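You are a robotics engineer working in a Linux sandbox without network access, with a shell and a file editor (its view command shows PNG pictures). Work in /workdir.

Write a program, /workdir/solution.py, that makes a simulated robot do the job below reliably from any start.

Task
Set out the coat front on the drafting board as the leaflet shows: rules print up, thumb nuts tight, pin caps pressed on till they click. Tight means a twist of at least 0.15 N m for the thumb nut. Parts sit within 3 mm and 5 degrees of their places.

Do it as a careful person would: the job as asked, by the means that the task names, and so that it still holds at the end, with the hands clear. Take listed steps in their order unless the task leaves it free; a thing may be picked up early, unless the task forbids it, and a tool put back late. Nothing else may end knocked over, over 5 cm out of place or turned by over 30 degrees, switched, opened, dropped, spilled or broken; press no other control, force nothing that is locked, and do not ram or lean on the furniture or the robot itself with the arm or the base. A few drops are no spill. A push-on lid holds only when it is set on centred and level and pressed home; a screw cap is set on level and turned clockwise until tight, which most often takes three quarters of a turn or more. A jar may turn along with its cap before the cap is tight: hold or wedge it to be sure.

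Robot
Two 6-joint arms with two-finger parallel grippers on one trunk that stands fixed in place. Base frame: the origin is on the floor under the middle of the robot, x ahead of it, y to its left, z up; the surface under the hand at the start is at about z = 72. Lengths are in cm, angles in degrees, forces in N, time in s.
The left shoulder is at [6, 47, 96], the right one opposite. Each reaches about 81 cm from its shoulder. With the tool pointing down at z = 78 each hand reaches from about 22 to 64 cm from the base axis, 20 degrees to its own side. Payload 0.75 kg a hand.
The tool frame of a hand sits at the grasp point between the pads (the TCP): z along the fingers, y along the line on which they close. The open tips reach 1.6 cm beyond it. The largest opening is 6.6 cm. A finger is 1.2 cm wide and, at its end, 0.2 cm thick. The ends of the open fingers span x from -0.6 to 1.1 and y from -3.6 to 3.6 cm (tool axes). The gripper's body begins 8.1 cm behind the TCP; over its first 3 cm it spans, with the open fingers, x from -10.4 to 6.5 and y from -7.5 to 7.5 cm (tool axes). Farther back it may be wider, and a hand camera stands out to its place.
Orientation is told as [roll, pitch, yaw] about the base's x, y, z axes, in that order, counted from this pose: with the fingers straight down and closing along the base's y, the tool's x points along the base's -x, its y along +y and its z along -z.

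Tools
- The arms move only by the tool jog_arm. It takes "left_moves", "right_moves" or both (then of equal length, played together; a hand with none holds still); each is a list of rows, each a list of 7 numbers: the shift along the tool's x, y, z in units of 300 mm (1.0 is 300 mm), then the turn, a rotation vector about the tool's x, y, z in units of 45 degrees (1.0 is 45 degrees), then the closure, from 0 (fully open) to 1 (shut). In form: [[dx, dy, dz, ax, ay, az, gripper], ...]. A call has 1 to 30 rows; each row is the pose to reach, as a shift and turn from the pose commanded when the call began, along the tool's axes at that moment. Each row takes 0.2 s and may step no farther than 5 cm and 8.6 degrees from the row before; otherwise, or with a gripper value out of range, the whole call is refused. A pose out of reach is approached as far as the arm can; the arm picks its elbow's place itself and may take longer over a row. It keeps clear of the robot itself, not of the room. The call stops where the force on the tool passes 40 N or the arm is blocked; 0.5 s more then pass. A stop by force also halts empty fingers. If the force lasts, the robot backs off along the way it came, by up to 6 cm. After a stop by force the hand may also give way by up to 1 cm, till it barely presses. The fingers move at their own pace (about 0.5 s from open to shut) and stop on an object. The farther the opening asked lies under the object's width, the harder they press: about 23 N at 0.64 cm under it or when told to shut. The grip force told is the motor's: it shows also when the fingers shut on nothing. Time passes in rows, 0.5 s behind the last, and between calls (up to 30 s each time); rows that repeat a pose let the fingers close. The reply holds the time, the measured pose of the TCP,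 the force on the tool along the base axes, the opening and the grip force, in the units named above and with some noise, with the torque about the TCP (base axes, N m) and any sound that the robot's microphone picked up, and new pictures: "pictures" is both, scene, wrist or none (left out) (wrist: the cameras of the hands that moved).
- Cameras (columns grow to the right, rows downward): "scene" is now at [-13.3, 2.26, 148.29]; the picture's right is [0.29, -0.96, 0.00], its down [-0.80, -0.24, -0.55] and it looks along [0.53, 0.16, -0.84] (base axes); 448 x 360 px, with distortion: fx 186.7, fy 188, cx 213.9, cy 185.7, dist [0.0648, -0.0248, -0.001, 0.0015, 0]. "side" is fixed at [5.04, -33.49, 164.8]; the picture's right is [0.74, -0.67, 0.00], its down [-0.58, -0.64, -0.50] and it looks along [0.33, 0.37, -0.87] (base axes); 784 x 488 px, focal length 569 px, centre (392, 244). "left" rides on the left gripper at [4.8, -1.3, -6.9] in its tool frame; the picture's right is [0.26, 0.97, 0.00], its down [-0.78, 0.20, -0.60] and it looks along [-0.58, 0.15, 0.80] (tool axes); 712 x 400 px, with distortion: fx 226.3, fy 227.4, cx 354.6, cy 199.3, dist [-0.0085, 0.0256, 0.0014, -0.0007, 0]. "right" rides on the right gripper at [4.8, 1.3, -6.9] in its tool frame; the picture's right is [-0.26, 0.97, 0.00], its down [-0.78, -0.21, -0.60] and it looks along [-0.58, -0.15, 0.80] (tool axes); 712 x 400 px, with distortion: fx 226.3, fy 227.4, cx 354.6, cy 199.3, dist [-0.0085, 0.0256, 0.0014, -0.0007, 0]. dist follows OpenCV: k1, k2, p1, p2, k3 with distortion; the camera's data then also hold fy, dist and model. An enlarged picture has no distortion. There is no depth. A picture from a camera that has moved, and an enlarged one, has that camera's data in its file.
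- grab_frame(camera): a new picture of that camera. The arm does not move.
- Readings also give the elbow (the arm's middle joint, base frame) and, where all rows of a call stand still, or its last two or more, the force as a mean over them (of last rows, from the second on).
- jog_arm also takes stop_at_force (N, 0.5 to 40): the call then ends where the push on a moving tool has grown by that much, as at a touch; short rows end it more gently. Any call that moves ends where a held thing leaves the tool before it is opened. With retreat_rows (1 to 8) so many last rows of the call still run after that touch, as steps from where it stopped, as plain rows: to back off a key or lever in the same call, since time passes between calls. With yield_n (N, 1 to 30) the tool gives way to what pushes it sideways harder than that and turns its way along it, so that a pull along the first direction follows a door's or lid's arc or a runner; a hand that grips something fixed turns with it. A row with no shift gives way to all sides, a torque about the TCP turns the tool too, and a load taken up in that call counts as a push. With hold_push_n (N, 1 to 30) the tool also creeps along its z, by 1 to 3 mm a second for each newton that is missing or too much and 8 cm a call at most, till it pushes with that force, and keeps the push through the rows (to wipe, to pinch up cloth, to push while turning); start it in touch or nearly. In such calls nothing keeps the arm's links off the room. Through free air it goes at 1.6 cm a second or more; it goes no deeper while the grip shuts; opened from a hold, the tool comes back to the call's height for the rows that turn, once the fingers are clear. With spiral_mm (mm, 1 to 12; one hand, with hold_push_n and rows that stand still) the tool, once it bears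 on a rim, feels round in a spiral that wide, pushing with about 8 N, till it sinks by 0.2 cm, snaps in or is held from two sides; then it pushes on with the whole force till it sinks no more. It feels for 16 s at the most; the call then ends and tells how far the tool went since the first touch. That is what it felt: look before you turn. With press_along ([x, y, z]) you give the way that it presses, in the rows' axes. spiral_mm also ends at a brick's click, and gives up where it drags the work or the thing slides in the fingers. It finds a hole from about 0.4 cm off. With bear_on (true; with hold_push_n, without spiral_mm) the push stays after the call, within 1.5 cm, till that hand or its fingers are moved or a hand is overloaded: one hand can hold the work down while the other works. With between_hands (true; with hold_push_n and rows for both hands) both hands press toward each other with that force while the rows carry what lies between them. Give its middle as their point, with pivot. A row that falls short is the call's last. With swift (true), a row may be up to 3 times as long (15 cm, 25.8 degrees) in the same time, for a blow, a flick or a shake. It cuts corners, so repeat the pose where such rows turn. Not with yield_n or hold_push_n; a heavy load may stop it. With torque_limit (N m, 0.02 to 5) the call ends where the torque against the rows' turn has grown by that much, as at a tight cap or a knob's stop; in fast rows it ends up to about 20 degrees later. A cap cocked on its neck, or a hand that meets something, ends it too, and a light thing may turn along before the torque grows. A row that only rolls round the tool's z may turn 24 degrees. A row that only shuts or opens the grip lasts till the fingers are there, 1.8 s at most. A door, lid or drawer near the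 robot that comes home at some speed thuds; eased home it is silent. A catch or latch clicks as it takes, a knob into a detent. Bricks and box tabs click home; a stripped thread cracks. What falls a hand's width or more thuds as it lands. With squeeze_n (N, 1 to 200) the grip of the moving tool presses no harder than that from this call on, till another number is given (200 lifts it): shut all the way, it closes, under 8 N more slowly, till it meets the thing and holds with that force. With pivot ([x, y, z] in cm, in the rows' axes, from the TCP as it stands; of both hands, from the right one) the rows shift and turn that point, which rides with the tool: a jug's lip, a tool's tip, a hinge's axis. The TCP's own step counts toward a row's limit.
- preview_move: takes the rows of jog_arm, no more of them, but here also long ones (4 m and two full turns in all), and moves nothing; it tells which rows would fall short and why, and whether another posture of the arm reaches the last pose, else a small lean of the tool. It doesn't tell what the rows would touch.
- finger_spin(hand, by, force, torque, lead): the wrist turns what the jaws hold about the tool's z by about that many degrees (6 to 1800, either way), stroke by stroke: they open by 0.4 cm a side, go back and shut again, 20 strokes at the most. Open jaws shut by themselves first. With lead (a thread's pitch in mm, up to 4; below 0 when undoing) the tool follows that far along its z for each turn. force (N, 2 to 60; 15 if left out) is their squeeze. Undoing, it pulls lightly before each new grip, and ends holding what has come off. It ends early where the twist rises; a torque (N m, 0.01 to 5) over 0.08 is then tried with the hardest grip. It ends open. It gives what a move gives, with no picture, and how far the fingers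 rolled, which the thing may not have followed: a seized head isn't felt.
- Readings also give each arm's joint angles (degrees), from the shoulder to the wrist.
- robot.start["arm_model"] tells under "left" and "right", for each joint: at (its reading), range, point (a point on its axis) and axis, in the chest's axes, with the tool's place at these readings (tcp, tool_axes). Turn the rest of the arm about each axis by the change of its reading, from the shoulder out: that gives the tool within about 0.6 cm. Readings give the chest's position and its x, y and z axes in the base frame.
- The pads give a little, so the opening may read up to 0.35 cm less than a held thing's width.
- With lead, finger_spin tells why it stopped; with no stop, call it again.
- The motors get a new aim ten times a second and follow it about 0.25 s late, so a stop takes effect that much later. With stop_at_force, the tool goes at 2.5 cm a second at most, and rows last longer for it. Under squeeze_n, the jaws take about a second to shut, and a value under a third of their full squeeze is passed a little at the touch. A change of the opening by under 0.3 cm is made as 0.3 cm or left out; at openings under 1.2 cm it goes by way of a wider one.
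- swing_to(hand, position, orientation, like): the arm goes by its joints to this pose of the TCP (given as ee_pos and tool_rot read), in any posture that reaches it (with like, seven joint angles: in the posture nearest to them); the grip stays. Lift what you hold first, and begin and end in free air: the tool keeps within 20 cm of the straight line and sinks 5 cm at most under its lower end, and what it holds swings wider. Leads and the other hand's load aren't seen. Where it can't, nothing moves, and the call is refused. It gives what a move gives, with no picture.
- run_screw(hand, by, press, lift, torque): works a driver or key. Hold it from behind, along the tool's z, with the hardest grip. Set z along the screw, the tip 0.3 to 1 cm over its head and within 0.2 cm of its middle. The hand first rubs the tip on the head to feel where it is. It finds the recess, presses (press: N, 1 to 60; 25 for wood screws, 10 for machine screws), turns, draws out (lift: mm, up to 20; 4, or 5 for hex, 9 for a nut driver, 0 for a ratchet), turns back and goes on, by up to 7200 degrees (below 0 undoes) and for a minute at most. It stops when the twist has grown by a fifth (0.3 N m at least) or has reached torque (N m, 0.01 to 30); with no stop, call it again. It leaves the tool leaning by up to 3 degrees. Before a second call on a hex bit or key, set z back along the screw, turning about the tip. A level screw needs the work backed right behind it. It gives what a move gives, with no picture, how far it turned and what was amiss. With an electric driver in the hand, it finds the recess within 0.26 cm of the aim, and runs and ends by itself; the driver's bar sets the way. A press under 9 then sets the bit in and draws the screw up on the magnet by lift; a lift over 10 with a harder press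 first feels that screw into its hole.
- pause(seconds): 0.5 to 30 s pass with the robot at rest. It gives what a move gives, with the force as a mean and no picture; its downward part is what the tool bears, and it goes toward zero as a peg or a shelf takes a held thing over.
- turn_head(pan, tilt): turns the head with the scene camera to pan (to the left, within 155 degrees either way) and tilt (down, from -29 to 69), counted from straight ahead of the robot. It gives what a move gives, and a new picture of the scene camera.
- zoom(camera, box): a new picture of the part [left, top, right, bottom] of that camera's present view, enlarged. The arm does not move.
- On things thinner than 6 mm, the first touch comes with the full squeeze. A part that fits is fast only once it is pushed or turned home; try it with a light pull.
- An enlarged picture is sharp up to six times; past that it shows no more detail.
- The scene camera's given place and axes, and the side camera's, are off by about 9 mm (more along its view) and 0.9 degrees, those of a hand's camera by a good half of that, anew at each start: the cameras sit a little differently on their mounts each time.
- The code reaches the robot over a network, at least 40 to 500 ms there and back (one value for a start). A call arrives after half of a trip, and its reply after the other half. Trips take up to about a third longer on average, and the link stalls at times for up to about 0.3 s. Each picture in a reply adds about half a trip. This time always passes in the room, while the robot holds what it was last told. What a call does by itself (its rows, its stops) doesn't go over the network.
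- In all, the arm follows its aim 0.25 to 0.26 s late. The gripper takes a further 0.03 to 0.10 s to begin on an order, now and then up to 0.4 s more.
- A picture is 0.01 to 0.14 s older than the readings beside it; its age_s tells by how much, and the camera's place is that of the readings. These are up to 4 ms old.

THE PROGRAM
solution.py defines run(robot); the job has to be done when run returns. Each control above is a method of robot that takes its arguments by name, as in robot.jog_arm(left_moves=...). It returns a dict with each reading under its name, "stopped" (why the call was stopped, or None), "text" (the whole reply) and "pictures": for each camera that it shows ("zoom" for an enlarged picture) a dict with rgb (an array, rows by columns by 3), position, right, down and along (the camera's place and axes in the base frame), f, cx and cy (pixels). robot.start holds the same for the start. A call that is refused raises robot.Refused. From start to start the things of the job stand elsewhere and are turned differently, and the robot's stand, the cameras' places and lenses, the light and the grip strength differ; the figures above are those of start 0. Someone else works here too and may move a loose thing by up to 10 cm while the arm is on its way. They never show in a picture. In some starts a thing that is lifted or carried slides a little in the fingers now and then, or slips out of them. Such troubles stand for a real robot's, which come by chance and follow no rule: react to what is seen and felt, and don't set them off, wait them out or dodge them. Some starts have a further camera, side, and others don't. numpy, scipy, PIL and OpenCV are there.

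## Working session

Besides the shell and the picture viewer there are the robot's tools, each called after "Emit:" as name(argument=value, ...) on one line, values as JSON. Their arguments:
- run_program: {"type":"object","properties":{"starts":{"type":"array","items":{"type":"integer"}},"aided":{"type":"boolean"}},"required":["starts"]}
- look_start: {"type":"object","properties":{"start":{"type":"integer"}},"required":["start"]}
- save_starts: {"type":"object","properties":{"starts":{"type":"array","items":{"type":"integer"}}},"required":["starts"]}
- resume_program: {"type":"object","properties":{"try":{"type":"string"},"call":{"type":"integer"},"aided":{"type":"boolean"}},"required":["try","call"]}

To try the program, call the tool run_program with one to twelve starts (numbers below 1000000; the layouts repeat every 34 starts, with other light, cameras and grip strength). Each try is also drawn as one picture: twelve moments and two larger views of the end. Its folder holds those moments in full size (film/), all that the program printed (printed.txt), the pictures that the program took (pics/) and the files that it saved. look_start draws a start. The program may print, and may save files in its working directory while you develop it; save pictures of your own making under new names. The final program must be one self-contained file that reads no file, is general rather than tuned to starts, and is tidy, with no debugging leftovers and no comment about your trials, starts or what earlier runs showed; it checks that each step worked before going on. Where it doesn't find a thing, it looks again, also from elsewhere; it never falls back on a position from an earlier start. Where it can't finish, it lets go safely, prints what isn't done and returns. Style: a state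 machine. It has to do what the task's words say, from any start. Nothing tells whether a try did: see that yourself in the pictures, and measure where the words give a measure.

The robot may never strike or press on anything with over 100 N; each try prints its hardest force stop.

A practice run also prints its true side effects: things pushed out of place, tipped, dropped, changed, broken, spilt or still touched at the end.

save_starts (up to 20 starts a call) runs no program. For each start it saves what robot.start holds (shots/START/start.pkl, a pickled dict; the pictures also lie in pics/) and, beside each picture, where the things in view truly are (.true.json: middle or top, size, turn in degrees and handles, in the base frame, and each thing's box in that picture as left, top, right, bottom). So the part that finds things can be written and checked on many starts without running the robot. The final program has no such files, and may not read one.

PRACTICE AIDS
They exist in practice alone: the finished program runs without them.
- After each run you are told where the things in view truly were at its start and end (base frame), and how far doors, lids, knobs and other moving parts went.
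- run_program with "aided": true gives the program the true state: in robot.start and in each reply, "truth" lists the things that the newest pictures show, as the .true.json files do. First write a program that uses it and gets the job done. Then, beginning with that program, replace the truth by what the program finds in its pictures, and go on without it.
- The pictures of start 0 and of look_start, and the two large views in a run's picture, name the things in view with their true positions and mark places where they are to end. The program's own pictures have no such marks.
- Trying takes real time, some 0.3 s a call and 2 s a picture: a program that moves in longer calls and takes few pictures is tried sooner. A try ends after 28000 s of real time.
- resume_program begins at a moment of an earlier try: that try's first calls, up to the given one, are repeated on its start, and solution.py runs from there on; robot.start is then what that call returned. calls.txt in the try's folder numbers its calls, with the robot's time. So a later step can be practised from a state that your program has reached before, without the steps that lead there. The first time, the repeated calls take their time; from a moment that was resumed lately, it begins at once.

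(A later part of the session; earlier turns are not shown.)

```bash
cd /workdir && cat lg; grep -n "chest rule" runs/050_start102/out.txt | head -30; for r in runs/050_*; do echo $r $(grep -c "TOUCH" $r/out.txt) $(grep -c "SETBACK" $r/out.txt); grep "CHECK .* rule\|CHECK arm" $r/out.txt | cut -c1-170 | head -12; done
```

```text
#!/bin/bash
# lg RUN PATTERN [tail]
grep -E "$2" runs/$1/out.txt | cut -c1-175 | tail -n ${3:-60}
14:3 search [44.75 36.18 74.  ] ['long rule', 'chest rule', 'top rule', 'pocket rule', 'waist rule', 'lapel rule', 'armhole template', 'thumb nut', 'pin cap', 'button peg']
21:5 search [44.75 48.18 74.  ] ['long rule', 'chest rule', 'pocket rule', 'waist rule', 'armhole template', 'thumb nut', 'pin cap', 'button peg']
36:11 search [ 44.75 -13.82  74.  ] ['chest rule', 'pocket rule', 'waist rule', 'armhole template', 'thumb nut', 'pin cap', 'button peg']
37:  scan chest rule 0.98 1.00 [ 53.66 -16.25  73.61]
252:  scale chest rule [ 3.44 10.86] [285 285]
253:61 chest rule locate 0.90 1.00 [ 53.98 -15.89  72.58] [ 3.4   3.65 -7.82 -0.   -1.93 -0.62]
254:== checkpoint call 231 t 458.4 PLAN 2 chest rule
257:62 chest rule refit 0.61 1.00 [-3.89 -3.35  2.99 -0.02 -0.29  0.68]
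266:63 chest rule refit 0.90 0.91 [ 0.26  1.18  5.97  2.28 -1.09  0.79]
274:!! SETBACK in SET_DOWN chest rule -> PLAN
275:== checkpoint call 250 t 490.8 PLAN 2 chest rule
278:64 chest rule refit 0.86 0.21 [ 0.42 -0.53 -0.13  0.07 -0.03  0.19]
286:65 chest rule refit 0.89 0.80 [-1.36 -0.08  0.31  0.08  0.24 -0.16]
288:== checkpoint call 265 t 518.8 INSERT 2 chest rule
290:66 chest rule refit 0.90 0.82 [-1.16 -0.2  -0.32 -0.1  -0.41 -0.03]
306:67 chest rule refit 0.76 0.81 [-0.49 -0.01 -1.16  0.15  1.25 -0.37]
308:  INSERT chest rule 0 True shift 0 off 0.15 height 0.24 of 0.85 [0.24 0.  ]
313:== checkpoint call 285 t 542.4 CHOOSE 1 chest rule
322:  scale chest rule [ 4.98 64.14] [285 285]
323:69 chest rule locate 0.93 1.00 [44.9  13.08 74.44] [-0.29 -1.86 -0.64  0.05 -0.64  0.58]
324:== checkpoint call 287 t 548.8 PLAN 1 chest rule
327:70 chest rule refit 0.85 1.00 [ 1.2   1.06  0.42  0.02  0.33 -0.9 ]
333:71 chest rule refit 0.96 0.81 [-0.72 -1.39  1.92  3.41 -0.86 -0.04]
340:!! SETBACK in SET_DOWN chest rule -> PLAN
341:== checkpoint call 302 t 575.0 PLAN 1 chest rule
344:72 chest rule refit 0.92 0.93 [-0.24 -0.92 -0.41 -0.01  0.    0.04]
353:73 chest rule refit 0.95 0.75 [ 0.06  0.77 -0.9   0.17 -0.41  0.5 ]
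367:== checkpoint call 334 t 621.0 CHOOSE 1 chest rule
458:  scale chest rule [3.83 8.56] [285 285]
459:87 chest rule locate 0.84 1.00 [ 53.39 -15.74  72.64] [-1.97  4.9  -2.38 -0.02  0.05 -0.33]
runs/050_start102 6 19
CHECK long rule 0.96 [-0.68 -0.44 -0.35 -0.74 -0.44 -0.3  -0.83 -0.43 -0.23 -0.95 -0.42 -0.13]
CHECK long rule 0.97 [-0.14 -0.61 -0.24 -0.12 -0.61 -0.21 -0.07 -0.62 -0.17 -0.02 -0.62 -0.12]
!! SETBACK in CHECK long rule -> CHOOSE
CHECK long rule 0.98 [ 0.4   1.09  1.02  0.1   1.09  3.24 -0.42  1.07  7.04 -1.07  1.06 11.74]
CHECK long rule 0.97 [ 0.43  0.8  -0.    0.16  0.83 -0.09 -0.31  0.89 -0.23 -0.88  0.97 -0.41]
CHECK long rule 0.97 [ 0.33  0.92 -0.17  0.06  0.96 -0.23 -0.39  1.01 -0.33 -0.94  1.08 -0.46]
CHECK chest rule 0.93 [ 0.52 -0.34 -2.06  0.48 -0.61 -0.9 ]
CHECK top rule 0.98 [ 0.23 -0.44 -0.33  0.25 -0.28 -0.36  0.28 -0.09 -0.4 ]
CHECK top rule 0.98 [ 0.11 -0.45 -0.31  0.15 -0.14 -0.38  0.2   0.2  -0.45]
CHECK pocket rule 0.91 [-0.75  0.07 -1.74 -0.75  0.07 -1.74]
CHECK pocket rule 0.79 [-0.62 -0.12 -2.45 -0.58  0.21 -1.47]
CHECK pocket rule 0.93 [-0.84  0.14 -1.65 -0.85  0.07 -1.72]
runs/050_start106 4 27
CHECK long rule 0.98 [-0.38  1.33  0.41 -0.14  1.31  0.01  0.26  1.27 -0.69  0.77  1.22 -1.54]
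CHECK long rule 0.98 [-1.    0.31  0.02 -0.83  0.29 -0.09 -0.53  0.26 -0.27 -0.17  0.23 -0.49]
CHECK chest rule 0.87 [-0.96 -0.44  0.21 -0.91  0.13 -0.18]
CHECK top rule 0.98 [-0.84 -0.87 -0.39 -0.85 -0.96 -0.81 -0.86 -1.07 -1.29]
CHECK top rule 0.98 [-0.88 -0.57 -0.2  -0.88 -0.59 -0.62 -0.88 -0.62 -1.09]
CHECK pocket rule 0.98 [-0.57  0.78 -1.46 -0.61  0.27 -1.64]
CHECK pocket rule 0.98 [-0.72  0.79 -1.31 -0.76  0.38 -1.45]
CHECK pocket rule 0.98 [-0.4   0.6  -1.35 -0.44  0.19 -1.49]
CHECK waist rule 0.92 [-0.45 -0.59 -0.5  -0.4  -0.05 -0.81]
CHECK lapel rule 0.84 [-0.54  0.92 -0.48 -0.73  0.87 -2.28]
CHECK armhole template 0.96 [ 0.42 -1.   -1.    0.44 -1.01  0.43]
CHECK armhole template 0.98 [ 0.02 -0.74 -0.91 -0.2  -0.73  0.39]
runs/050_start65 4 16
CHECK long rule 0.98 [ 0.8   0.45 -1.43  0.7   0.45 -1.1   0.53  0.45 -0.52  0.32  0.46  0.19]
CHECK long rule 0.98 [ 0.11 -0.78 -0.44  0.05 -0.78 -0.49 -0.05 -0.78 -0.59 -0.17 -0.78 -0.7 ]
CHECK top rule 0.98 [-0.1  -0.21 -0.55 -0.1  -0.32 -0.47 -0.1  -0.45 -0.37]
CHECK top rule 0.98 [-0.07 -0.2  -0.66 -0.07 -0.32 -0.54 -0.08 -0.45 -0.4 ]
CHECK chest rule 0.85 [ 0.5  -0.52 -2.15  0.5   0.39 -1.14]
CHECK waist rule 0.93 [-0.33 -0.61 -1.15 -0.33 -1.13 -1.08]
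CHECK pocket rule 0.98 [-0.26 -0.25 -1.13 -0.26 -1.03 -1.5 ]
CHECK pocket rule 0.98 [-0.   -0.37 -1.41 -0.01 -0.98 -1.33]
CHECK pocket rule 0.96 [-0.07 -0.37 -1.22 -0.08 -1.09 -1.52]
CHECK lapel rule 0.92 [-0.62  0.61 -1.19 -0.76  0.57 -0.84]
CHECK armhole template 0.95 [ 1.5   0.68 -0.19 -0.1   0.72 -1.4 ]
CHECK armhole template 0.96 [ 1.43  0.73 -0.32 -0.17  0.76 -1.35]
runs/050_start74 7 11
CHECK long rule 0.98 [ 0.58  0.55 -0.81  0.58  0.55 -0.64  0.59  0.55 -0.37  0.59  0.55 -0.02]
CHECK long rule 0.97 [ 0.31 -0.85 -0.48  0.28 -0.85 -0.5   0.23 -0.85 -0.54  0.16 -0.85 -0.59]
CHECK top rule 0.98 [ 0.59 -0.76 -0.76  0.59 -0.84 -0.73  0.59 -0.92 -0.69]
CHECK top rule 0.98 [ 0.42 -0.93 -0.9   0.41 -1.   -0.81  0.41 -1.07 -0.71]
CHECK chest rule 0.91 [-0.5  -0.57 -1.89 -0.48  0.24 -0.83]
CHECK waist rule 0.93 [-0.49  0.39 -1.67 -0.52 -0.32 -1.04]
CHECK pocket rule 0.89 [ 0.86 -0.24  0.92  0.84 -0.89  0.66]
CHECK pocket rule 0.93 [ 0.71 -1.55  1.41  0.7  -2.05  0.08]
CHECK pocket rule 0.96 [ 0.73 -1.17  1.35  0.72 -1.34  0.66]
CHECK pocket rule 0.98 [ 0.83 -1.25  1.3   0.83 -1.34  0.77]
CHECK pocket rule 0.98 [ 0.95 -1.26  1.31  0.95 -1.34  0.72]
CHECK pocket rule 0.93 [ 0.68 -0.9  -1.11  0.68 -0.88 -1.51]
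runs/050_start85 4 12
CHECK long rule 0.97 [ 0.78  0.49 -1.43  0.62  0.51 -0.95  0.34  0.53 -0.15  0.01  0.55  0.85]
CHECK long rule 0.94 [ 0.37 -0.75 -0.31  0.37 -0.75 -0.4   0.38 -0.75 -0.54  0.39 -0.75 -0.72]
CHECK top rule 0.98 [ 0.66  0.03  0.07  0.63 -0.41 -0.24  0.59 -0.91 -0.6 ]
CHECK top rule 0.98 [ 0.35 -0.5  -1.22  0.33 -0.76 -0.89  0.31 -1.06 -0.52]
CHECK chest rule 0.83 [-0.57 -0.75 -1.98 -0.62 -1.42 -1.15]
CHECK waist rule 0.90 [-0.61 -0.11 -1.04 -0.59  0.16 -1.01]
CHECK pocket rule 0.98 [-0.33 -0.07 -1.39 -0.35 -0.3  -1.2 ]
CHECK pocket rule 0.98 [-0.24 -0.45 -1.03 -0.24 -0.52 -1.36]
CHECK pocket rule 0.98 [ 0.06 -0.26 -1.29  0.05 -0.42 -1.52]
CHECK lapel rule 0.94 [ 0.08  0.81 -1.34 -0.69  0.64 -0.22]
CHECK armhole template 0.98 [ 1.02 -0.49 -0.31  1.24 -0.5  -1.13]
CHECK armhole template 0.96 [ 0.97 -0.2  -0.45  0.95 -0.2  -1.  ]
runs/050_start86 5 12
CHECK long rule 0.93 [-0.03 -0.91  0.38  0.07 -0.91  0.24  0.24 -0.91 -0.    0.46 -0.9  -0.3 ]
CHECK long rule 0.96 [ 0.41 -0.85 -0.31  0.34 -0.86 -0.38  0.21 -0.86 -0.51  0.05 -0.86 -0.68]
CHECK top rule 0.98 [ 0.58 -0.79  1.2   0.57 -0.67  0.57  0.57 -0.54 -0.14]
CHECK top rule 0.98 [ 0.73  0.   -0.64  0.73 -0.15 -0.73  0.73 -0.33 -0.84]
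CHECK chest rule 0.94 [ 0.78  1.16  1.19  0.77  0.22 -0.89]
CHECK waist rule 0.91 [-0.4  -1.04 -1.1  -0.41 -0.43 -1.52]
CHECK pocket rule 0.90 [-0.48 -1.   -1.29 -0.48 -1.13 -1.4 ]
CHECK pocket rule 0.96 [-0.49 -1.01 -1.03 -0.49 -1.18 -1.44]
CHECK pocket rule 0.98 [-0.46 -0.98 -1.17 -0.46 -1.13 -1.3 ]
CHECK lapel rule 0.92 [ 0.6  -0.69 -0.85  0.96 -0.58 -0.4 ]
CHECK armhole template 0.85 [-0.21 -0.06  3.81 -0.21 -0.05  2.2 ]
CHECK armhole template 0.74 [0.29 0.47 0.34 0.23 0.52 3.81]
runs/050_start90 5 16
CHECK long rule 0.93 [-0.85  0.03  0.02 -0.62  0.02  0.04 -0.22 -0.01  0.06  0.28 -0.04  0.09]
CHECK long rule 0.93 [ 0.34 -0.5   0.07  0.36 -0.5  -0.06  0.38 -0.5  -0.3   0.41 -0.5  -0.59]
CHECK top rule 0.98 [ 0.49  0.96 -0.54  0.49  0.93 -0.72  0.49  0.91 -0.93]
CHECK top rule 0.98 [-0.01  0.06 -1.44 -0.    0.21 -1.05  0.01  0.38 -0.6 ]
CHECK chest rule 0.91 [ 0.25 -0.59 -1.49  0.24 -0.83 -0.75]
CHECK waist rule 0.98 [-0.45 -1.03 -0.64 -0.37  0.04 -1.4 ]
CHECK pocket rule 0.93 [ 0.83  0.97 -1.66  0.82  0.84 -1.47]
CHECK pocket rule 0.82 [ 0.8   0.1  -1.07  0.8   0.06 -1.92]
CHECK pocket rule 0.93 [ 0.84  0.16 -1.29  0.84  0.14 -2.08]
CHECK lapel rule 0.91 [-0.07  1.47  0.61 -0.07  1.46 -1.89]
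CHECK armhole template 0.88 [-1.19 -0.26  4.09 -0.21 -0.31  2.94]
CHECK armhole template 0.98 [-1.08  0.23  1.01 -0.63  0.2  -0.1 ]
runs/050_start98 4 12
CHECK long rule 0.99 [ 0.73  0.12 -1.02  0.6   0.12 -0.78  0.39  0.12 -0.38  0.13  0.11  0.12]
CHECK long rule 0.98 [ 0.36  0.19 -0.76  0.35  0.19 -0.67  0.35  0.19 -0.53  0.34  0.19 -0.36]
CHECK top rule 0.96 [ 0.5  -1.1  -1.49  0.5  -1.09 -1.06  0.5  -1.08 -0.58]
CHECK top rule 0.98 [ 0.52 -1.01 -1.34  0.52 -1.03 -1.05  0.52 -1.06 -0.72]
CHECK chest rule 0.91 [-0.11 -0.29 -2.31 -0.12 -0.07 -1.07]
CHECK waist rule 0.97 [ 0.41 -0.42 -1.88  0.4  -0.05 -0.91]
CHECK pocket rule 0.96 [ 1.04 -1.14 -0.48  1.    0.51  1.02]
CHECK pocket rule 0.98 [ 1.08 -1.05 -0.48  1.05  0.5   0.49]
CHECK pocket rule 0.98 [ 0.42 -0.92 -1.58  0.41 -0.37 -0.66]
CHECK pocket rule 0.98 [ 0.46 -0.86 -1.47  0.45 -0.39 -0.66]
CHECK lapel rule 0.97 [-0.31 -0.06 -1.4  -0.52 -0.12 -0.76]
CHECK armhole template 0.97 [ 0.9  -0.23  0.33  0.89 -0.22 -0.64]
```

```bash
cd /workdir && sed -n 248,275p runs/050_start102/out.txt | cut -c1-170; sed -n 454,470p runs/050_start102/out.txt | cut -c1-170; ls runs/050_start102/v | sed -n 1,3p; ls runs/050_start102/v | grep -E "^0*(61|62|87)_"; cat tmp/v2.py; cat tmp/picfit.py | head -60; sed -n 1,92p src/debug.py
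```

```text
CHECK long rule 0.97 [-0.14 -0.61 -0.24 -0.12 -0.61 -0.21 -0.07 -0.62 -0.17 -0.02 -0.62 -0.12]
== checkpoint call 227 t 447.8 CHOOSE 2 long rule
== LOCATE call 227 t 447.8
  flat 0.90 -> 0.73 sunk 0.00 [-9.52  1.71 -5.71  0.    1.94  0.65]
  scale chest rule [ 3.44 10.86] [285 285]
61 chest rule locate 0.90 1.00 [ 53.98 -15.89  72.58] [ 3.4   3.65 -7.82 -0.   -1.93 -0.62]
== checkpoint call 231 t 458.4 PLAN 2 chest rule
plan right transfer [-11.98   2.5    0.  ] tilts [7, 5] hold [4.62 0.   1.57] sweep 0 [5.23 1.12 0.46 3.66]
== PICK call 231 t 458.4
62 chest rule refit 0.61 1.00 [-3.89 -3.35  2.99 -0.02 -0.29  0.68]
    r 1.09 [-0.13 -0.4  11.69] [3.1 2.4 2.6]
    r 0.76 [-0.33 -0.21  7.97] [-14.2 -10.7   3.6]
    r 0.43 [0.1  1.19 4.6 ] [-13.3  -9.8   2.8]
    r 0.10 [ 0.45 -1.13 -0.3 ] [4.3 3.8 0.6]
    r 0.00 [-0.27  0.35  0.19] [-13.5 -10.1   3.9]
  down [-0.27  0.35  0.19  0.15 -0.14  0.12] [-13.5 -10.1   3.9]
  shut [-0.28  1.14  0.08  0.05 -0.23  0.11] [-12.3 -11.1   3.5] 1.9 33.2
== CARRY call 241 t 475.4
63 chest rule refit 0.90 0.91 [ 0.26  1.18  5.97  2.28 -1.09  0.79]
   board 114 101 [ 0.93  0.67 -0.54  0.01  0.29  0.07]
== SET_DOWN call 242 t 481.2
    z 0.40 [ 1.25 -1.74  1.05] off 2.19 [-10.1 -13.2   1.2] 
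    z 0.40 [ 0.67 -0.34  0.51] off 1.08 [-6.1 -9.5  2.4] 
    z 0.40 [ 0.36 -0.23  0.51] off 0.55 [-1.9 -2.2  4.4] 
    z 0.10 [ 0.34 -0.15  3.43] off 0.50 [ -7.2 -11.2   8.2] 
    z -0.15 [ 0.45 -0.16  5.91] off 0.62 [-2.8 -5.8  9.4] 
!! SETBACK in SET_DOWN chest rule -> PLAN
== checkpoint call 250 t 490.8 PLAN 2 chest rule
86 long rule refit 0.97 1.00 [-0.31  1.   -0.31 -0.06  0.01  0.28]
CHECK long rule 0.97 [ 0.33  0.92 -0.17  0.06  0.96 -0.23 -0.39  1.01 -0.33 -0.94  1.08 -0.46]
== checkpoint call 407 t 753.3 CHOOSE 2 long rule
== LOCATE call 407 t 753.3
  scale chest rule [3.83 8.56] [285 285]
87 chest rule locate 0.84 1.00 [ 53.39 -15.74  72.64] [-1.97  4.9  -2.38 -0.02  0.05 -0.33]
== checkpoint call 411 t 764.5 PLAN 2 chest rule
== MAKE_ROOM call 411 t 764.5
way out 200 [1.18 1.2  1.21 1.36 1.4 ] [-0.75  1.    0.  ]
  slide right tilt 0 [ 2.61  2.62  9.08  0.48 -0.78  0.14] [-3.1 -1.5 20. ]
  slide [ 2.73  2.7   9.07  0.63 -0.95  0.13] [-9.3 -5.5 21. ]
  slid [ 3.07  3.09  9.31  0.09 -1.03 -1.16] [ -8.5 -11.8  21.9]
!! SETBACK in MAKE_ROOM chest rule -> LOCATE
== LOCATE call 422 t 786.9
  scale chest rule [ 5.99 39.42] [235 224]
88 chest rule locate 0.85 0.82 [ 53.92 -15.83  73.08] [ 12.75 -10.95   4.4    0.     3.92  -1.76]
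== checkpoint call 424 t 791.0 PLAN 2 chest rule
0001_cal_left.pkl
0002_cal_right.pkl
0003_search.pkl
0061_locate.pkl
0062_refit.pkl
0087_locate.pkl
import sys,glob,os
os.environ['OFFLINE']='1'
sys.path[:0]=['dev','tmp']
from lib import *
from mont import mont
fs=[f for p in sys.argv[3:] for f in sorted(glob.glob(p))]
mont([drawn(load(f)) for f in fs],'tmp/m1.png',int(sys.argv[1]),int(sys.argv[2]) or None,[f[5:8]+f[14:].replace('/v/',' ')[:-4] for f in fs])
import sys,glob,os,json
os.environ['OFFLINE']='1'
sys.path[:0]=['dev','tmp']
from lib import *
def job_at(run, call):
    fs=sorted(glob.glob(f'runs/{run}/ck/0*.pkl')); f=[f for f in fs if int(f[-9:-4])<=call][-1]
    return unpickle(f)
def pic_view(run, f, job):
    d=json.load(open(f[:-4]+'.json')); d['rgb']=cv2.imread(f)[...,::-1]
    v=View(d); arm=[a for a in job.hands.arms if a.name in f][0]
    told=v.told@inv(arm.mount); v.q=inverse(arm.shoulder,told)[0]; v.mount=arm.mount; v.opening=3.0
    arm.load=None; arm.place_view(v); return v
if __name__=='__main__':
    run=sys.argv[1]
    for f in sorted(glob.glob(f'runs/{run}/pics/*_left.png')+glob.glob(f'runs/{run}/pics/*_right.png'), key=lambda f:int(os.path.basename(f).split('_')[0])):
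        n=int(os.path.basename(f).split('_')[0])
        if not int(sys.argv[2])<=n<=int(sys.argv[3]): continue
        job=job_at(run,n); v=pic_view(run,f,job)
        b=fit_edges(v,job.board,job.board.T,stiffness(.5,1),(6,3,2)); v.camera=job.board.T@inv(b.T)@v.camera; v.tool=job.board.T@inv(b.T)@v.tool
        th=[t for t in job.things if t.shape.name==sys.argv[4] and t.place][0]
        fit=th.shape.fit(v,th.T,th.shape.doubt(th.T,.05,.3,3),(6,3,2))
        if fit.in_sight>.5: print(n,os.path.basename(f),b.agreeing,'%.2f %.2f'%(fit.merit,fit.in_sight),(apply(fit.T,th.shape.holes)-apply(th.T,th.shape.holes))[:,2]*10, apply(inv(job.board.T)@th.T,th.shape.holes)[:,1])

import pickle, time, os, sys, traceback
np.set_printoptions(precision=2, suppress=True, linewidth=200)
_OUT = open('out.txt', 'a') if not os.environ.get('OFFLINE') else None
_MOVES = []
_N = [0]
def log(*a):
    print(*a, file=_OUT, flush=True)
def lean(T): return round(np.arccos(np.clip(-T[2, 2], -1, 1)) / DEG)
def tw(d): return np.r_[d[:3] * 10, d[3:] / DEG]
def trace_move(arm, before, goal, terms, moved, free):
    _MOVES.append((arm.name, before, goal, arm.q, arm.command, terms, moved, free, arm.reply['time'], arm.force, arm.slack.x.copy()))
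def dump(name, obj):
    pickle.dump(obj, open(name, 'wb'))
def keep(view, tag, *fits, **extra):
    view.marks = [f.marks for f in fits + (getattr(view, 'board_fit', None),) if hasattr(f, 'marks')]
    _N[0] += 1
    os.makedirs('v', exist_ok=True)
    d = {k: v for k, v in view.__dict__.items() if k in ('focal', 'centre', 'dist', 'told', 'camera', 'tool', 'opening', 'q', 'mount', 'marks')}
    d['png'] = cv2.imencode('.png', view.rgb[..., ::-1])[1]
    d.update(extra); d['inputs'] = [f.inputs for f in fits if hasattr(f, 'inputs')]
    dump('v/%04d_%s.pkl' % (_N[0], tag), d)
    return _N[0]
def load(f):
    d = pickle.load(open(f, 'rb'))
    v = View.__new__(View)
    v.__dict__.update(d); v.covered = None
    v.rgb = np.ascontiguousarray(cv2.imdecode(d['png'], 1)[..., ::-1])
    v.log = np.log(v.rgb.astype(np.float32) + 12)
    return v
def drawn(v, z=1):
    im = cv2.resize(v.rgb[..., ::-1], None, fx=z, fy=z, interpolation=cv2.INTER_CUBIC)
    for u, ok in getattr(v, 'marks', []):
        for a, g in zip(u, ok):
            a = np.clip((a + .5) * z - .5, -50, 5000)
            cv2.circle(im, (int(round(a[0] * 16)), int(round(a[1] * 16))), 14, (255, 255, 0) if g else (0, 0, 255), -1, cv2.LINE_AA, 4)
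    return im
class Counted:
    def __init__(self, robot):
        self._robot, self.start, self.Refused, self.n, self.last = robot, robot.start, robot.Refused, 0, robot.start
    def __getattr__(self, name):
        def call(**a):
            self.n += 1
            try: r = getattr(self._robot, name)(**a)
            except self.Refused as e:
                log('REFUSED', name, e); raise
            if 'left_joint angles' in r: self.last = {k: r.get(k) for k in ('time', 'left_joint angles', 'right_joint angles')}
            t = r['text']
            _TEXT.write('#%d %s %s\n%s\n' % (self.n, name, {k: (len(v), np.round(v[-1], 4).tolist()) if k.endswith('_moves') else v for k, v in a.items()}, t)); _TEXT.flush()
            return r
        return call
_TEXT = open('text.txt', 'a') if not os.environ.get('OFFLINE') else None
def _key(r): return np.r_[r['time'], r['left_joint angles'], r['right_joint angles']]
def checkpoint(robot, state, tag=''):
    names = {id(v): k for k, v in globals().items() if isinstance(v, (type, Shape))}
    class P(pickle.Pickler):
        def persistent_id(self, o): return 'robot' if o is robot else ('drop' if isinstance(o, View) else names.get(id(o)))
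    os.makedirs('ck', exist_ok=True)
    with open('ck/%05d.pkl' % robot.n, 'wb') as f: P(f).dump(state)
    with open('ck/index.txt', 'a') as f: print(robot.n, *_key(robot.last), file=f)
    log('== checkpoint call', robot.n, 't', robot.last['time'], tag)
def restore(robot):
    import glob
    if robot.start['time'] < 1: return None
    best = (9e9,)
    for f in glob.glob('/workdir/runs/*/ck/index.txt'):
        for row in np.loadtxt(f, ndmin=2):
            best = min(best, (np.abs(row[1:] - _key(robot.start)).sum(), f, int(row[0])))
    log('restore', best)
    robot.n = best[2]
    return unpickle(best[1].replace('index.txt', '%05d.pkl' % best[2]), robot)
def unpickle(path, robot=None):
    class U(pickle.Unpickler):
        def persistent_load(self, k): return robot if k == 'robot' else None if k == 'drop' else globals()[k]
    job = U(open(path, 'rb')).load()
    job.board.__dict__.setdefault('trays', []); job.board.__dict__.setdefault('table', [])
    for p in job.places: p.__dict__.setdefault('felt_down', set())
    for t in job.things: t.__dict__.setdefault('play', PLAY)
    return job
STOP = [None]
def trace_state(job):
    r = job.robot
    if job.state.name in ('CHOOSE', 'TURN_OVER', 'TIGHTEN', 'RUN_DOWN', 'PRESS', 'PLAN', 'SEARCH', 'INSERT'): checkpoint(r, job, job.state.name + ' %d ' % sum(p.done for p in job.places) + (job.place.shape.name if job.place else ''))
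    else: log('==', job.state.name, 'call', r.n, 't', r.last['time'])
    if STOP[0] and STOP[0](job): job.state = State.FINISH; STOP[0] = None
def debug_run(robot):
    robot = Counted(robot)
    job = restore(robot) or Job(robot)
    try: job.run()
    except Exception:
        log(traceback.format_exc()); print(traceback.format_exc()[-600:])
    dump('moves.pkl', _MOVES)
```

```bash
cd /workdir && python3 tmp/v2.py 2 900 runs/050_start102/v/0061_locate.pkl runs/050_start102/v/0062_refit.pkl runs/050_start102/v/0087_locate.pkl runs/050_start102/v/0088_locate.pkl; grep -n "flat " runs/04[6-9]*/out.txt runs/050*/out.txt | cut -c1-130 | head -50; cat src/30_board.py | sed -n 1,144p
```

```text
runs/049_start17/out.txt:114:  flat 0.98 -> 0.97 sunk 0.14 [ 0.9   0.53  1.05  0.07  1.59 -0.65]
runs/049_start17/out.txt:125:  flat 0.98 -> 0.98 sunk 0.10 [ 0.37  0.13  1.43  0.04  0.83 -0.06]
runs/049_start17/out.txt:136:  flat 0.98 -> 0.96 sunk 0.02 [0.42 0.57 1.36 0.04 0.45 0.14]
runs/049_start6/out.txt:242:  flat 0.79 -> 0.97 sunk 1.15 [-6.93  0.11  1.19 -0.09 -5.82 -1.06]
runs/049_start6/out.txt:253:  flat 0.88 -> 0.86 sunk 0.05 [-0.95  0.01 -0.25 -0.06 -1.31  0.17]
runs/049_start64/out.txt:103:  flat 0.98 -> 0.98 sunk 0.00 [ 0.    0.03  0.26  0.    0.02 -0.  ]
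runs/049_start64/out.txt:114:  flat 0.98 -> 0.98 sunk 0.00 [ 0.01  0.05  0.34  0.   -0.08  0.01]
runs/049_start64/out.txt:125:  flat 0.98 -> 0.98 sunk 0.00 [-0.01  0.05  0.34  0.   -0.01  0.  ]
runs/049_start64/out.txt:252:  flat 0.98 -> 0.98 sunk 0.00 [ 0.    0.03  0.23  0.    0.   -0.  ]
runs/050_start102/out.txt:251:  flat 0.90 -> 0.73 sunk 0.00 [-9.52  1.71 -5.71  0.    1.94  0.65]
runs/050_start65/out.txt:118:  flat 0.20 -> 0.14 sunk 0.31 [-10.72   0.45  -4.11   0.11  -3.66  -0.12]
runs/050_start85/out.txt:327:  flat 0.25 -> 0.21 sunk 0.00 [ 4.83 -1.82 -6.84  0.5   5.46 -1.36]
runs/050_start90/out.txt:481:  flat 0.88 -> 0.52 sunk 0.18 [ -3.63   2.41 -13.1   -1.98  -7.91  -1.02]
runs/050_start98/out.txt:126:  flat 0.43 -> 0.48 sunk 0.00 [ 0.84  0.16  0.06 -0.09  0.47  0.08]


# ----------------------------------------------------------------------------
# The drafting board. Its frame: middle of the top face, x toward TOP, y toward the labels
# ----------------------------------------------------------------------------

TABLE_Z, TRAY_Z, BOARD_Z = 72.0, 72.8, 74.0
BOARD_SIZE = (34.0, 24.0)
TOP, CHEST, WAIST, POCKET, SIDE, FRONT = 13.5, 2.1, -7.1, -12.5, 6.5, -6.5
PINS = {(TOP, SIDE): 2.3, (TOP, -0.4): 2.3, (TOP, FRONT): 1.8, (CHEST, SIDE): 2.3, (CHEST, FRONT): 1.8,
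        (WAIST, SIDE): 1.8, (WAIST, FRONT): 2.3, (POCKET, SIDE): 1.8, (POCKET, FRONT): 1.8}
PIN_WIDTH = 0.6
STUDS = [pin for pin in PINS if pin[0] in (TOP, POCKET) and pin[1] in (SIDE, FRONT)]
BUTTONHOLES = [(-2.5, -9.8), (-8.8, -9.8)]
PRINTED = ([[(x, -8.5), (x, 9.0)] for x in (TOP, CHEST, WAIST, POCKET)]
           + [[(-16.0, y), (15.5, y)] for y in (SIDE, FRONT)] + [[(WAIST, FRONT), (TOP, -0.4)]])
LABEL = ((WAIST, 10.4), 4.4, 1.8)


class Board:
    """The board's printed lines, its outline and the rules laid on it, as an edge model."""
    LINE, RIM, PATCH, RULE = range(4)

    def __init__(self, things):
        self.T, self.things, self.adrift = None, things, False
        self.found_at, self.trays, self.table = [], [], []  # points on parts as they were found, on wood, on the table
        groups = ([(polyline(line, 0.4), self.LINE) for line in PRINTED]
                  + [(polyline(rectangle((0, 0), *BOARD_SIZE), 0.6, True), self.RIM)]
                  + [(polyline(rectangle(*LABEL), 0.4, True), self.PATCH)]
                  + [(polyline(circle(hole, 0.45, 10), 1, True), self.PATCH) for hole in BUTTONHOLES])
        samples = np.vstack([group for group, _ in groups])
        kinds = np.concatenate([np.full(len(group), kind) for group, kind in groups])
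        free = np.linalg.norm(samples[:, None, :2] - np.array(list(PINS)), axis=2).min(1) > 0.9
        self.samples, self.kinds = samples[free], kinds[free]

    def corners(self):
        return apply(self.T, np.c_[rectangle((0, 0), *BOARD_SIZE), np.zeros(4)])

    def under(self, point, margin=0.0):
        return (np.abs(apply(inv(self.T), point)[..., :2]) < np.array(BOARD_SIZE) / 2 + margin).all(-1)

    def ground(self, point):
        """About how high the surface is on which a part at a point lies: the board with its rules, or a tray."""
        return BOARD_Z + 0.15 if self.under(point) else TRAY_Z

    def map_table(self, view, centre):
        """Notes where a view shows the green table."""
        logs, points = view.plan(cv2.GaussianBlur(view.log, (0, 0), 1.5), np.r_[centre[:2], TABLE_Z], 24, 6)
        points = points[logs[..., 0] - logs[..., 1] < -0.06]
        self.table.append(points[view.shows(points, 0.4)])

    def map_trays(self, view, centre):
        """Notes where a view shows wood instead of the green table, beside the board and the known parts."""
        logs, points = view.plan(cv2.GaussianBlur(view.log, (0, 0), 1.5), np.r_[centre[:2], TRAY_Z], 20, 6)
        points = points[logs[..., 0] - logs[..., 1] > 0.04]
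        rays = view.camera[:3, 3] - points
        beside = [~self.under(points + rays * (z - TRAY_Z) / rays[:, 2:], 0.5) for z in (TABLE_Z, TRAY_Z, BOARD_Z)]
        self.trays.append(points[np.all(beside, 0) & view.beneath(self.things).shows(points, 0.4)])

    def paint(self, mask, view):
        fill(mask, view.project(apply(self.T, self.samples[self.kinds == self.RIM, :3])))

    def image(self, view):
        return view.log

    def edges(self, view, T):
        hidden, groups = np.zeros(view.rgb.shape[:2], np.uint8), []

        def add(rows, kinds):
            u = view.project(apply(T, rows[:, :3])).astype(int)
            keep = cv2.dilate(hidden, np.ones((9, 9)))[u[:, 1], u[:, 0]] == 0
            groups.append((rows[keep], kinds[keep]))

        for k in np.argsort([-thing.T[2, 3] for thing in self.things]):
            thing = self.things[k]
            local = inv(self.T) @ thing.T
            if thing.place and thing.place.done and isinstance(thing.shape, Plate):
                points, along, outward, kinds = thing.shape.edges(view, T @ local)
                rows = np.c_[apply(local, points), along @ local[:3, :3].T, outward @ local[:3, :3].T]
                rows = rows[kinds == Plate.OUTLINE][::2]
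                add(rows, np.full(len(rows), self.RULE + k))
            if self.under(thing.middle, thing.shape.radius + 3):
                thing.shape.paint(hidden, view, T @ local)
        seen = view.shows(apply(T, self.samples[:, :3]), 0.3)
        add(self.samples[seen], self.kinds[seen])
        rows, kinds = (np.concatenate(column) for column in zip(*groups))
        return rows[:, :3], rows[:, 3:6], rows[:, 6:], kinds

    def score(self, profiles, at, kinds, scale):
        rows, red = np.arange(len(profiles))[:, None], profiles[..., 0]
        smooth, total = cv2.blur(red, (3, 1)), np.cumsum(red, 1)
        wide = np.clip(np.round(0.16 * scale + 3), 3, 10).astype(int)[:, None]
        core = np.maximum(wide // 2 - 1, 1)
        middle = (total[rows, at + core] - total[rows, at - core - 1]) / (2 * core + 1)
        left, right = smooth[rows, at - wide], smooth[rows, at + wide]
        line = (left + right) / 2 - middle - 0.3 * np.abs(left - right)
        level = np.exp(smooth)
        step = (level[:, at - 2] - level[:, at + 2]) / np.maximum(level[:, at - 6], level[:, at + 6])
        score = np.choose(kinds[:, None], [line, step, -step], mode='clip')
        strength = np.clip((score - 0.05) / 0.2, 0, 1)
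        for kind in np.unique(kinds[kinds >= self.RULE]):
            own, shape = kinds == kind, self.things[kind - self.RULE].shape
            score[own], strength[own] = shape.score(profiles[own], at, np.full(own.sum(), shape.OUTLINE), scale[own])
        return score, strength

    def follow(self, view):
        """Fits the board in a view; if it has been pushed or slid (adrift), it is moved with all that lies on it."""
        fit = fit_edges(view, self, self.T, stiffness(0.5, 1.0), (6, 3, 2))
        if fit.seen > 100 and fit.share < 0.65:
            for guess in [self.T] + self.guesses(view, self.T[:3, 3], 31)[:2]:
                other = fit_edges(view, self, guess, stiffness(1, 1), (16, 8, 4, 2))
                if other.agreeing > max(100, 1.3 * fit.agreeing) and other.share > 0.65:
                    fit = other
            log('!! board doubted', fit.seen, fit.agreeing, tw(twist_between(self.T, fit.T)))  #D
        T = flat(*fit.T[:2, 3], BOARD_Z, heading(fit.T[:2, 0]))
        moved = np.abs(apply(T @ inv(self.T), self.corners()) - self.corners()).max()
        doubt = 0.2 + 0.02 * np.linalg.norm(view.camera[:3, 3] - T[:3, 3])
        if fit.agreeing > 100 and fit.share > 0.65 and (moved > doubt or self.adrift):
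            log('!! BOARD MOVED', fit.seen, fit.agreeing, tw(twist_between(self.T, fit.T)))  #D
            self.move_to(T)
            self.adrift = False
        return fit

    def move_to(self, T):
        for thing in self.things:
            if self.under(thing.middle):
                thing.T = T @ inv(self.T) @ thing.T
        self.T = T

    def guesses(self, view, centre, half):
        """Poses of the board in the square around centre, by matching its drawing; best first."""
        scale = 3
        plan, points = view.plan(cv2.GaussianBlur(view.log[..., 0], (0, 0), 0.7), centre, half, scale)
        plan = np.clip(cv2.GaussianBlur(plan - cv2.medianBlur(plan, 5), (0, 0), 1), -0.1, 0.02)
        ink = self.samples[self.kinds == self.LINE, :2]
        found, size = [], 19 * scale
        for yaw in np.arange(0, 360, 3) * DEG:
            drawing = np.zeros((2 * size + 1, 2 * size + 1), np.float32)
            spots = np.round(ink @ rot(2, yaw)[:2, :2].T * scale).astype(int) + size
            drawing[spots[:, 0], spots[:, 1]] = -1
            match = cv2.matchTemplate(plan, cv2.GaussianBlur(drawing, (0, 0), 1), cv2.TM_CCOEFF_NORMED)
            row, column = np.unravel_index(match.argmax(), match.shape)
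            found.append((match.max(), flat(*points[row + size, column + size], yaw)))
        return [T for _, T in sorted(found, key=lambda entry: -entry[0])]
```

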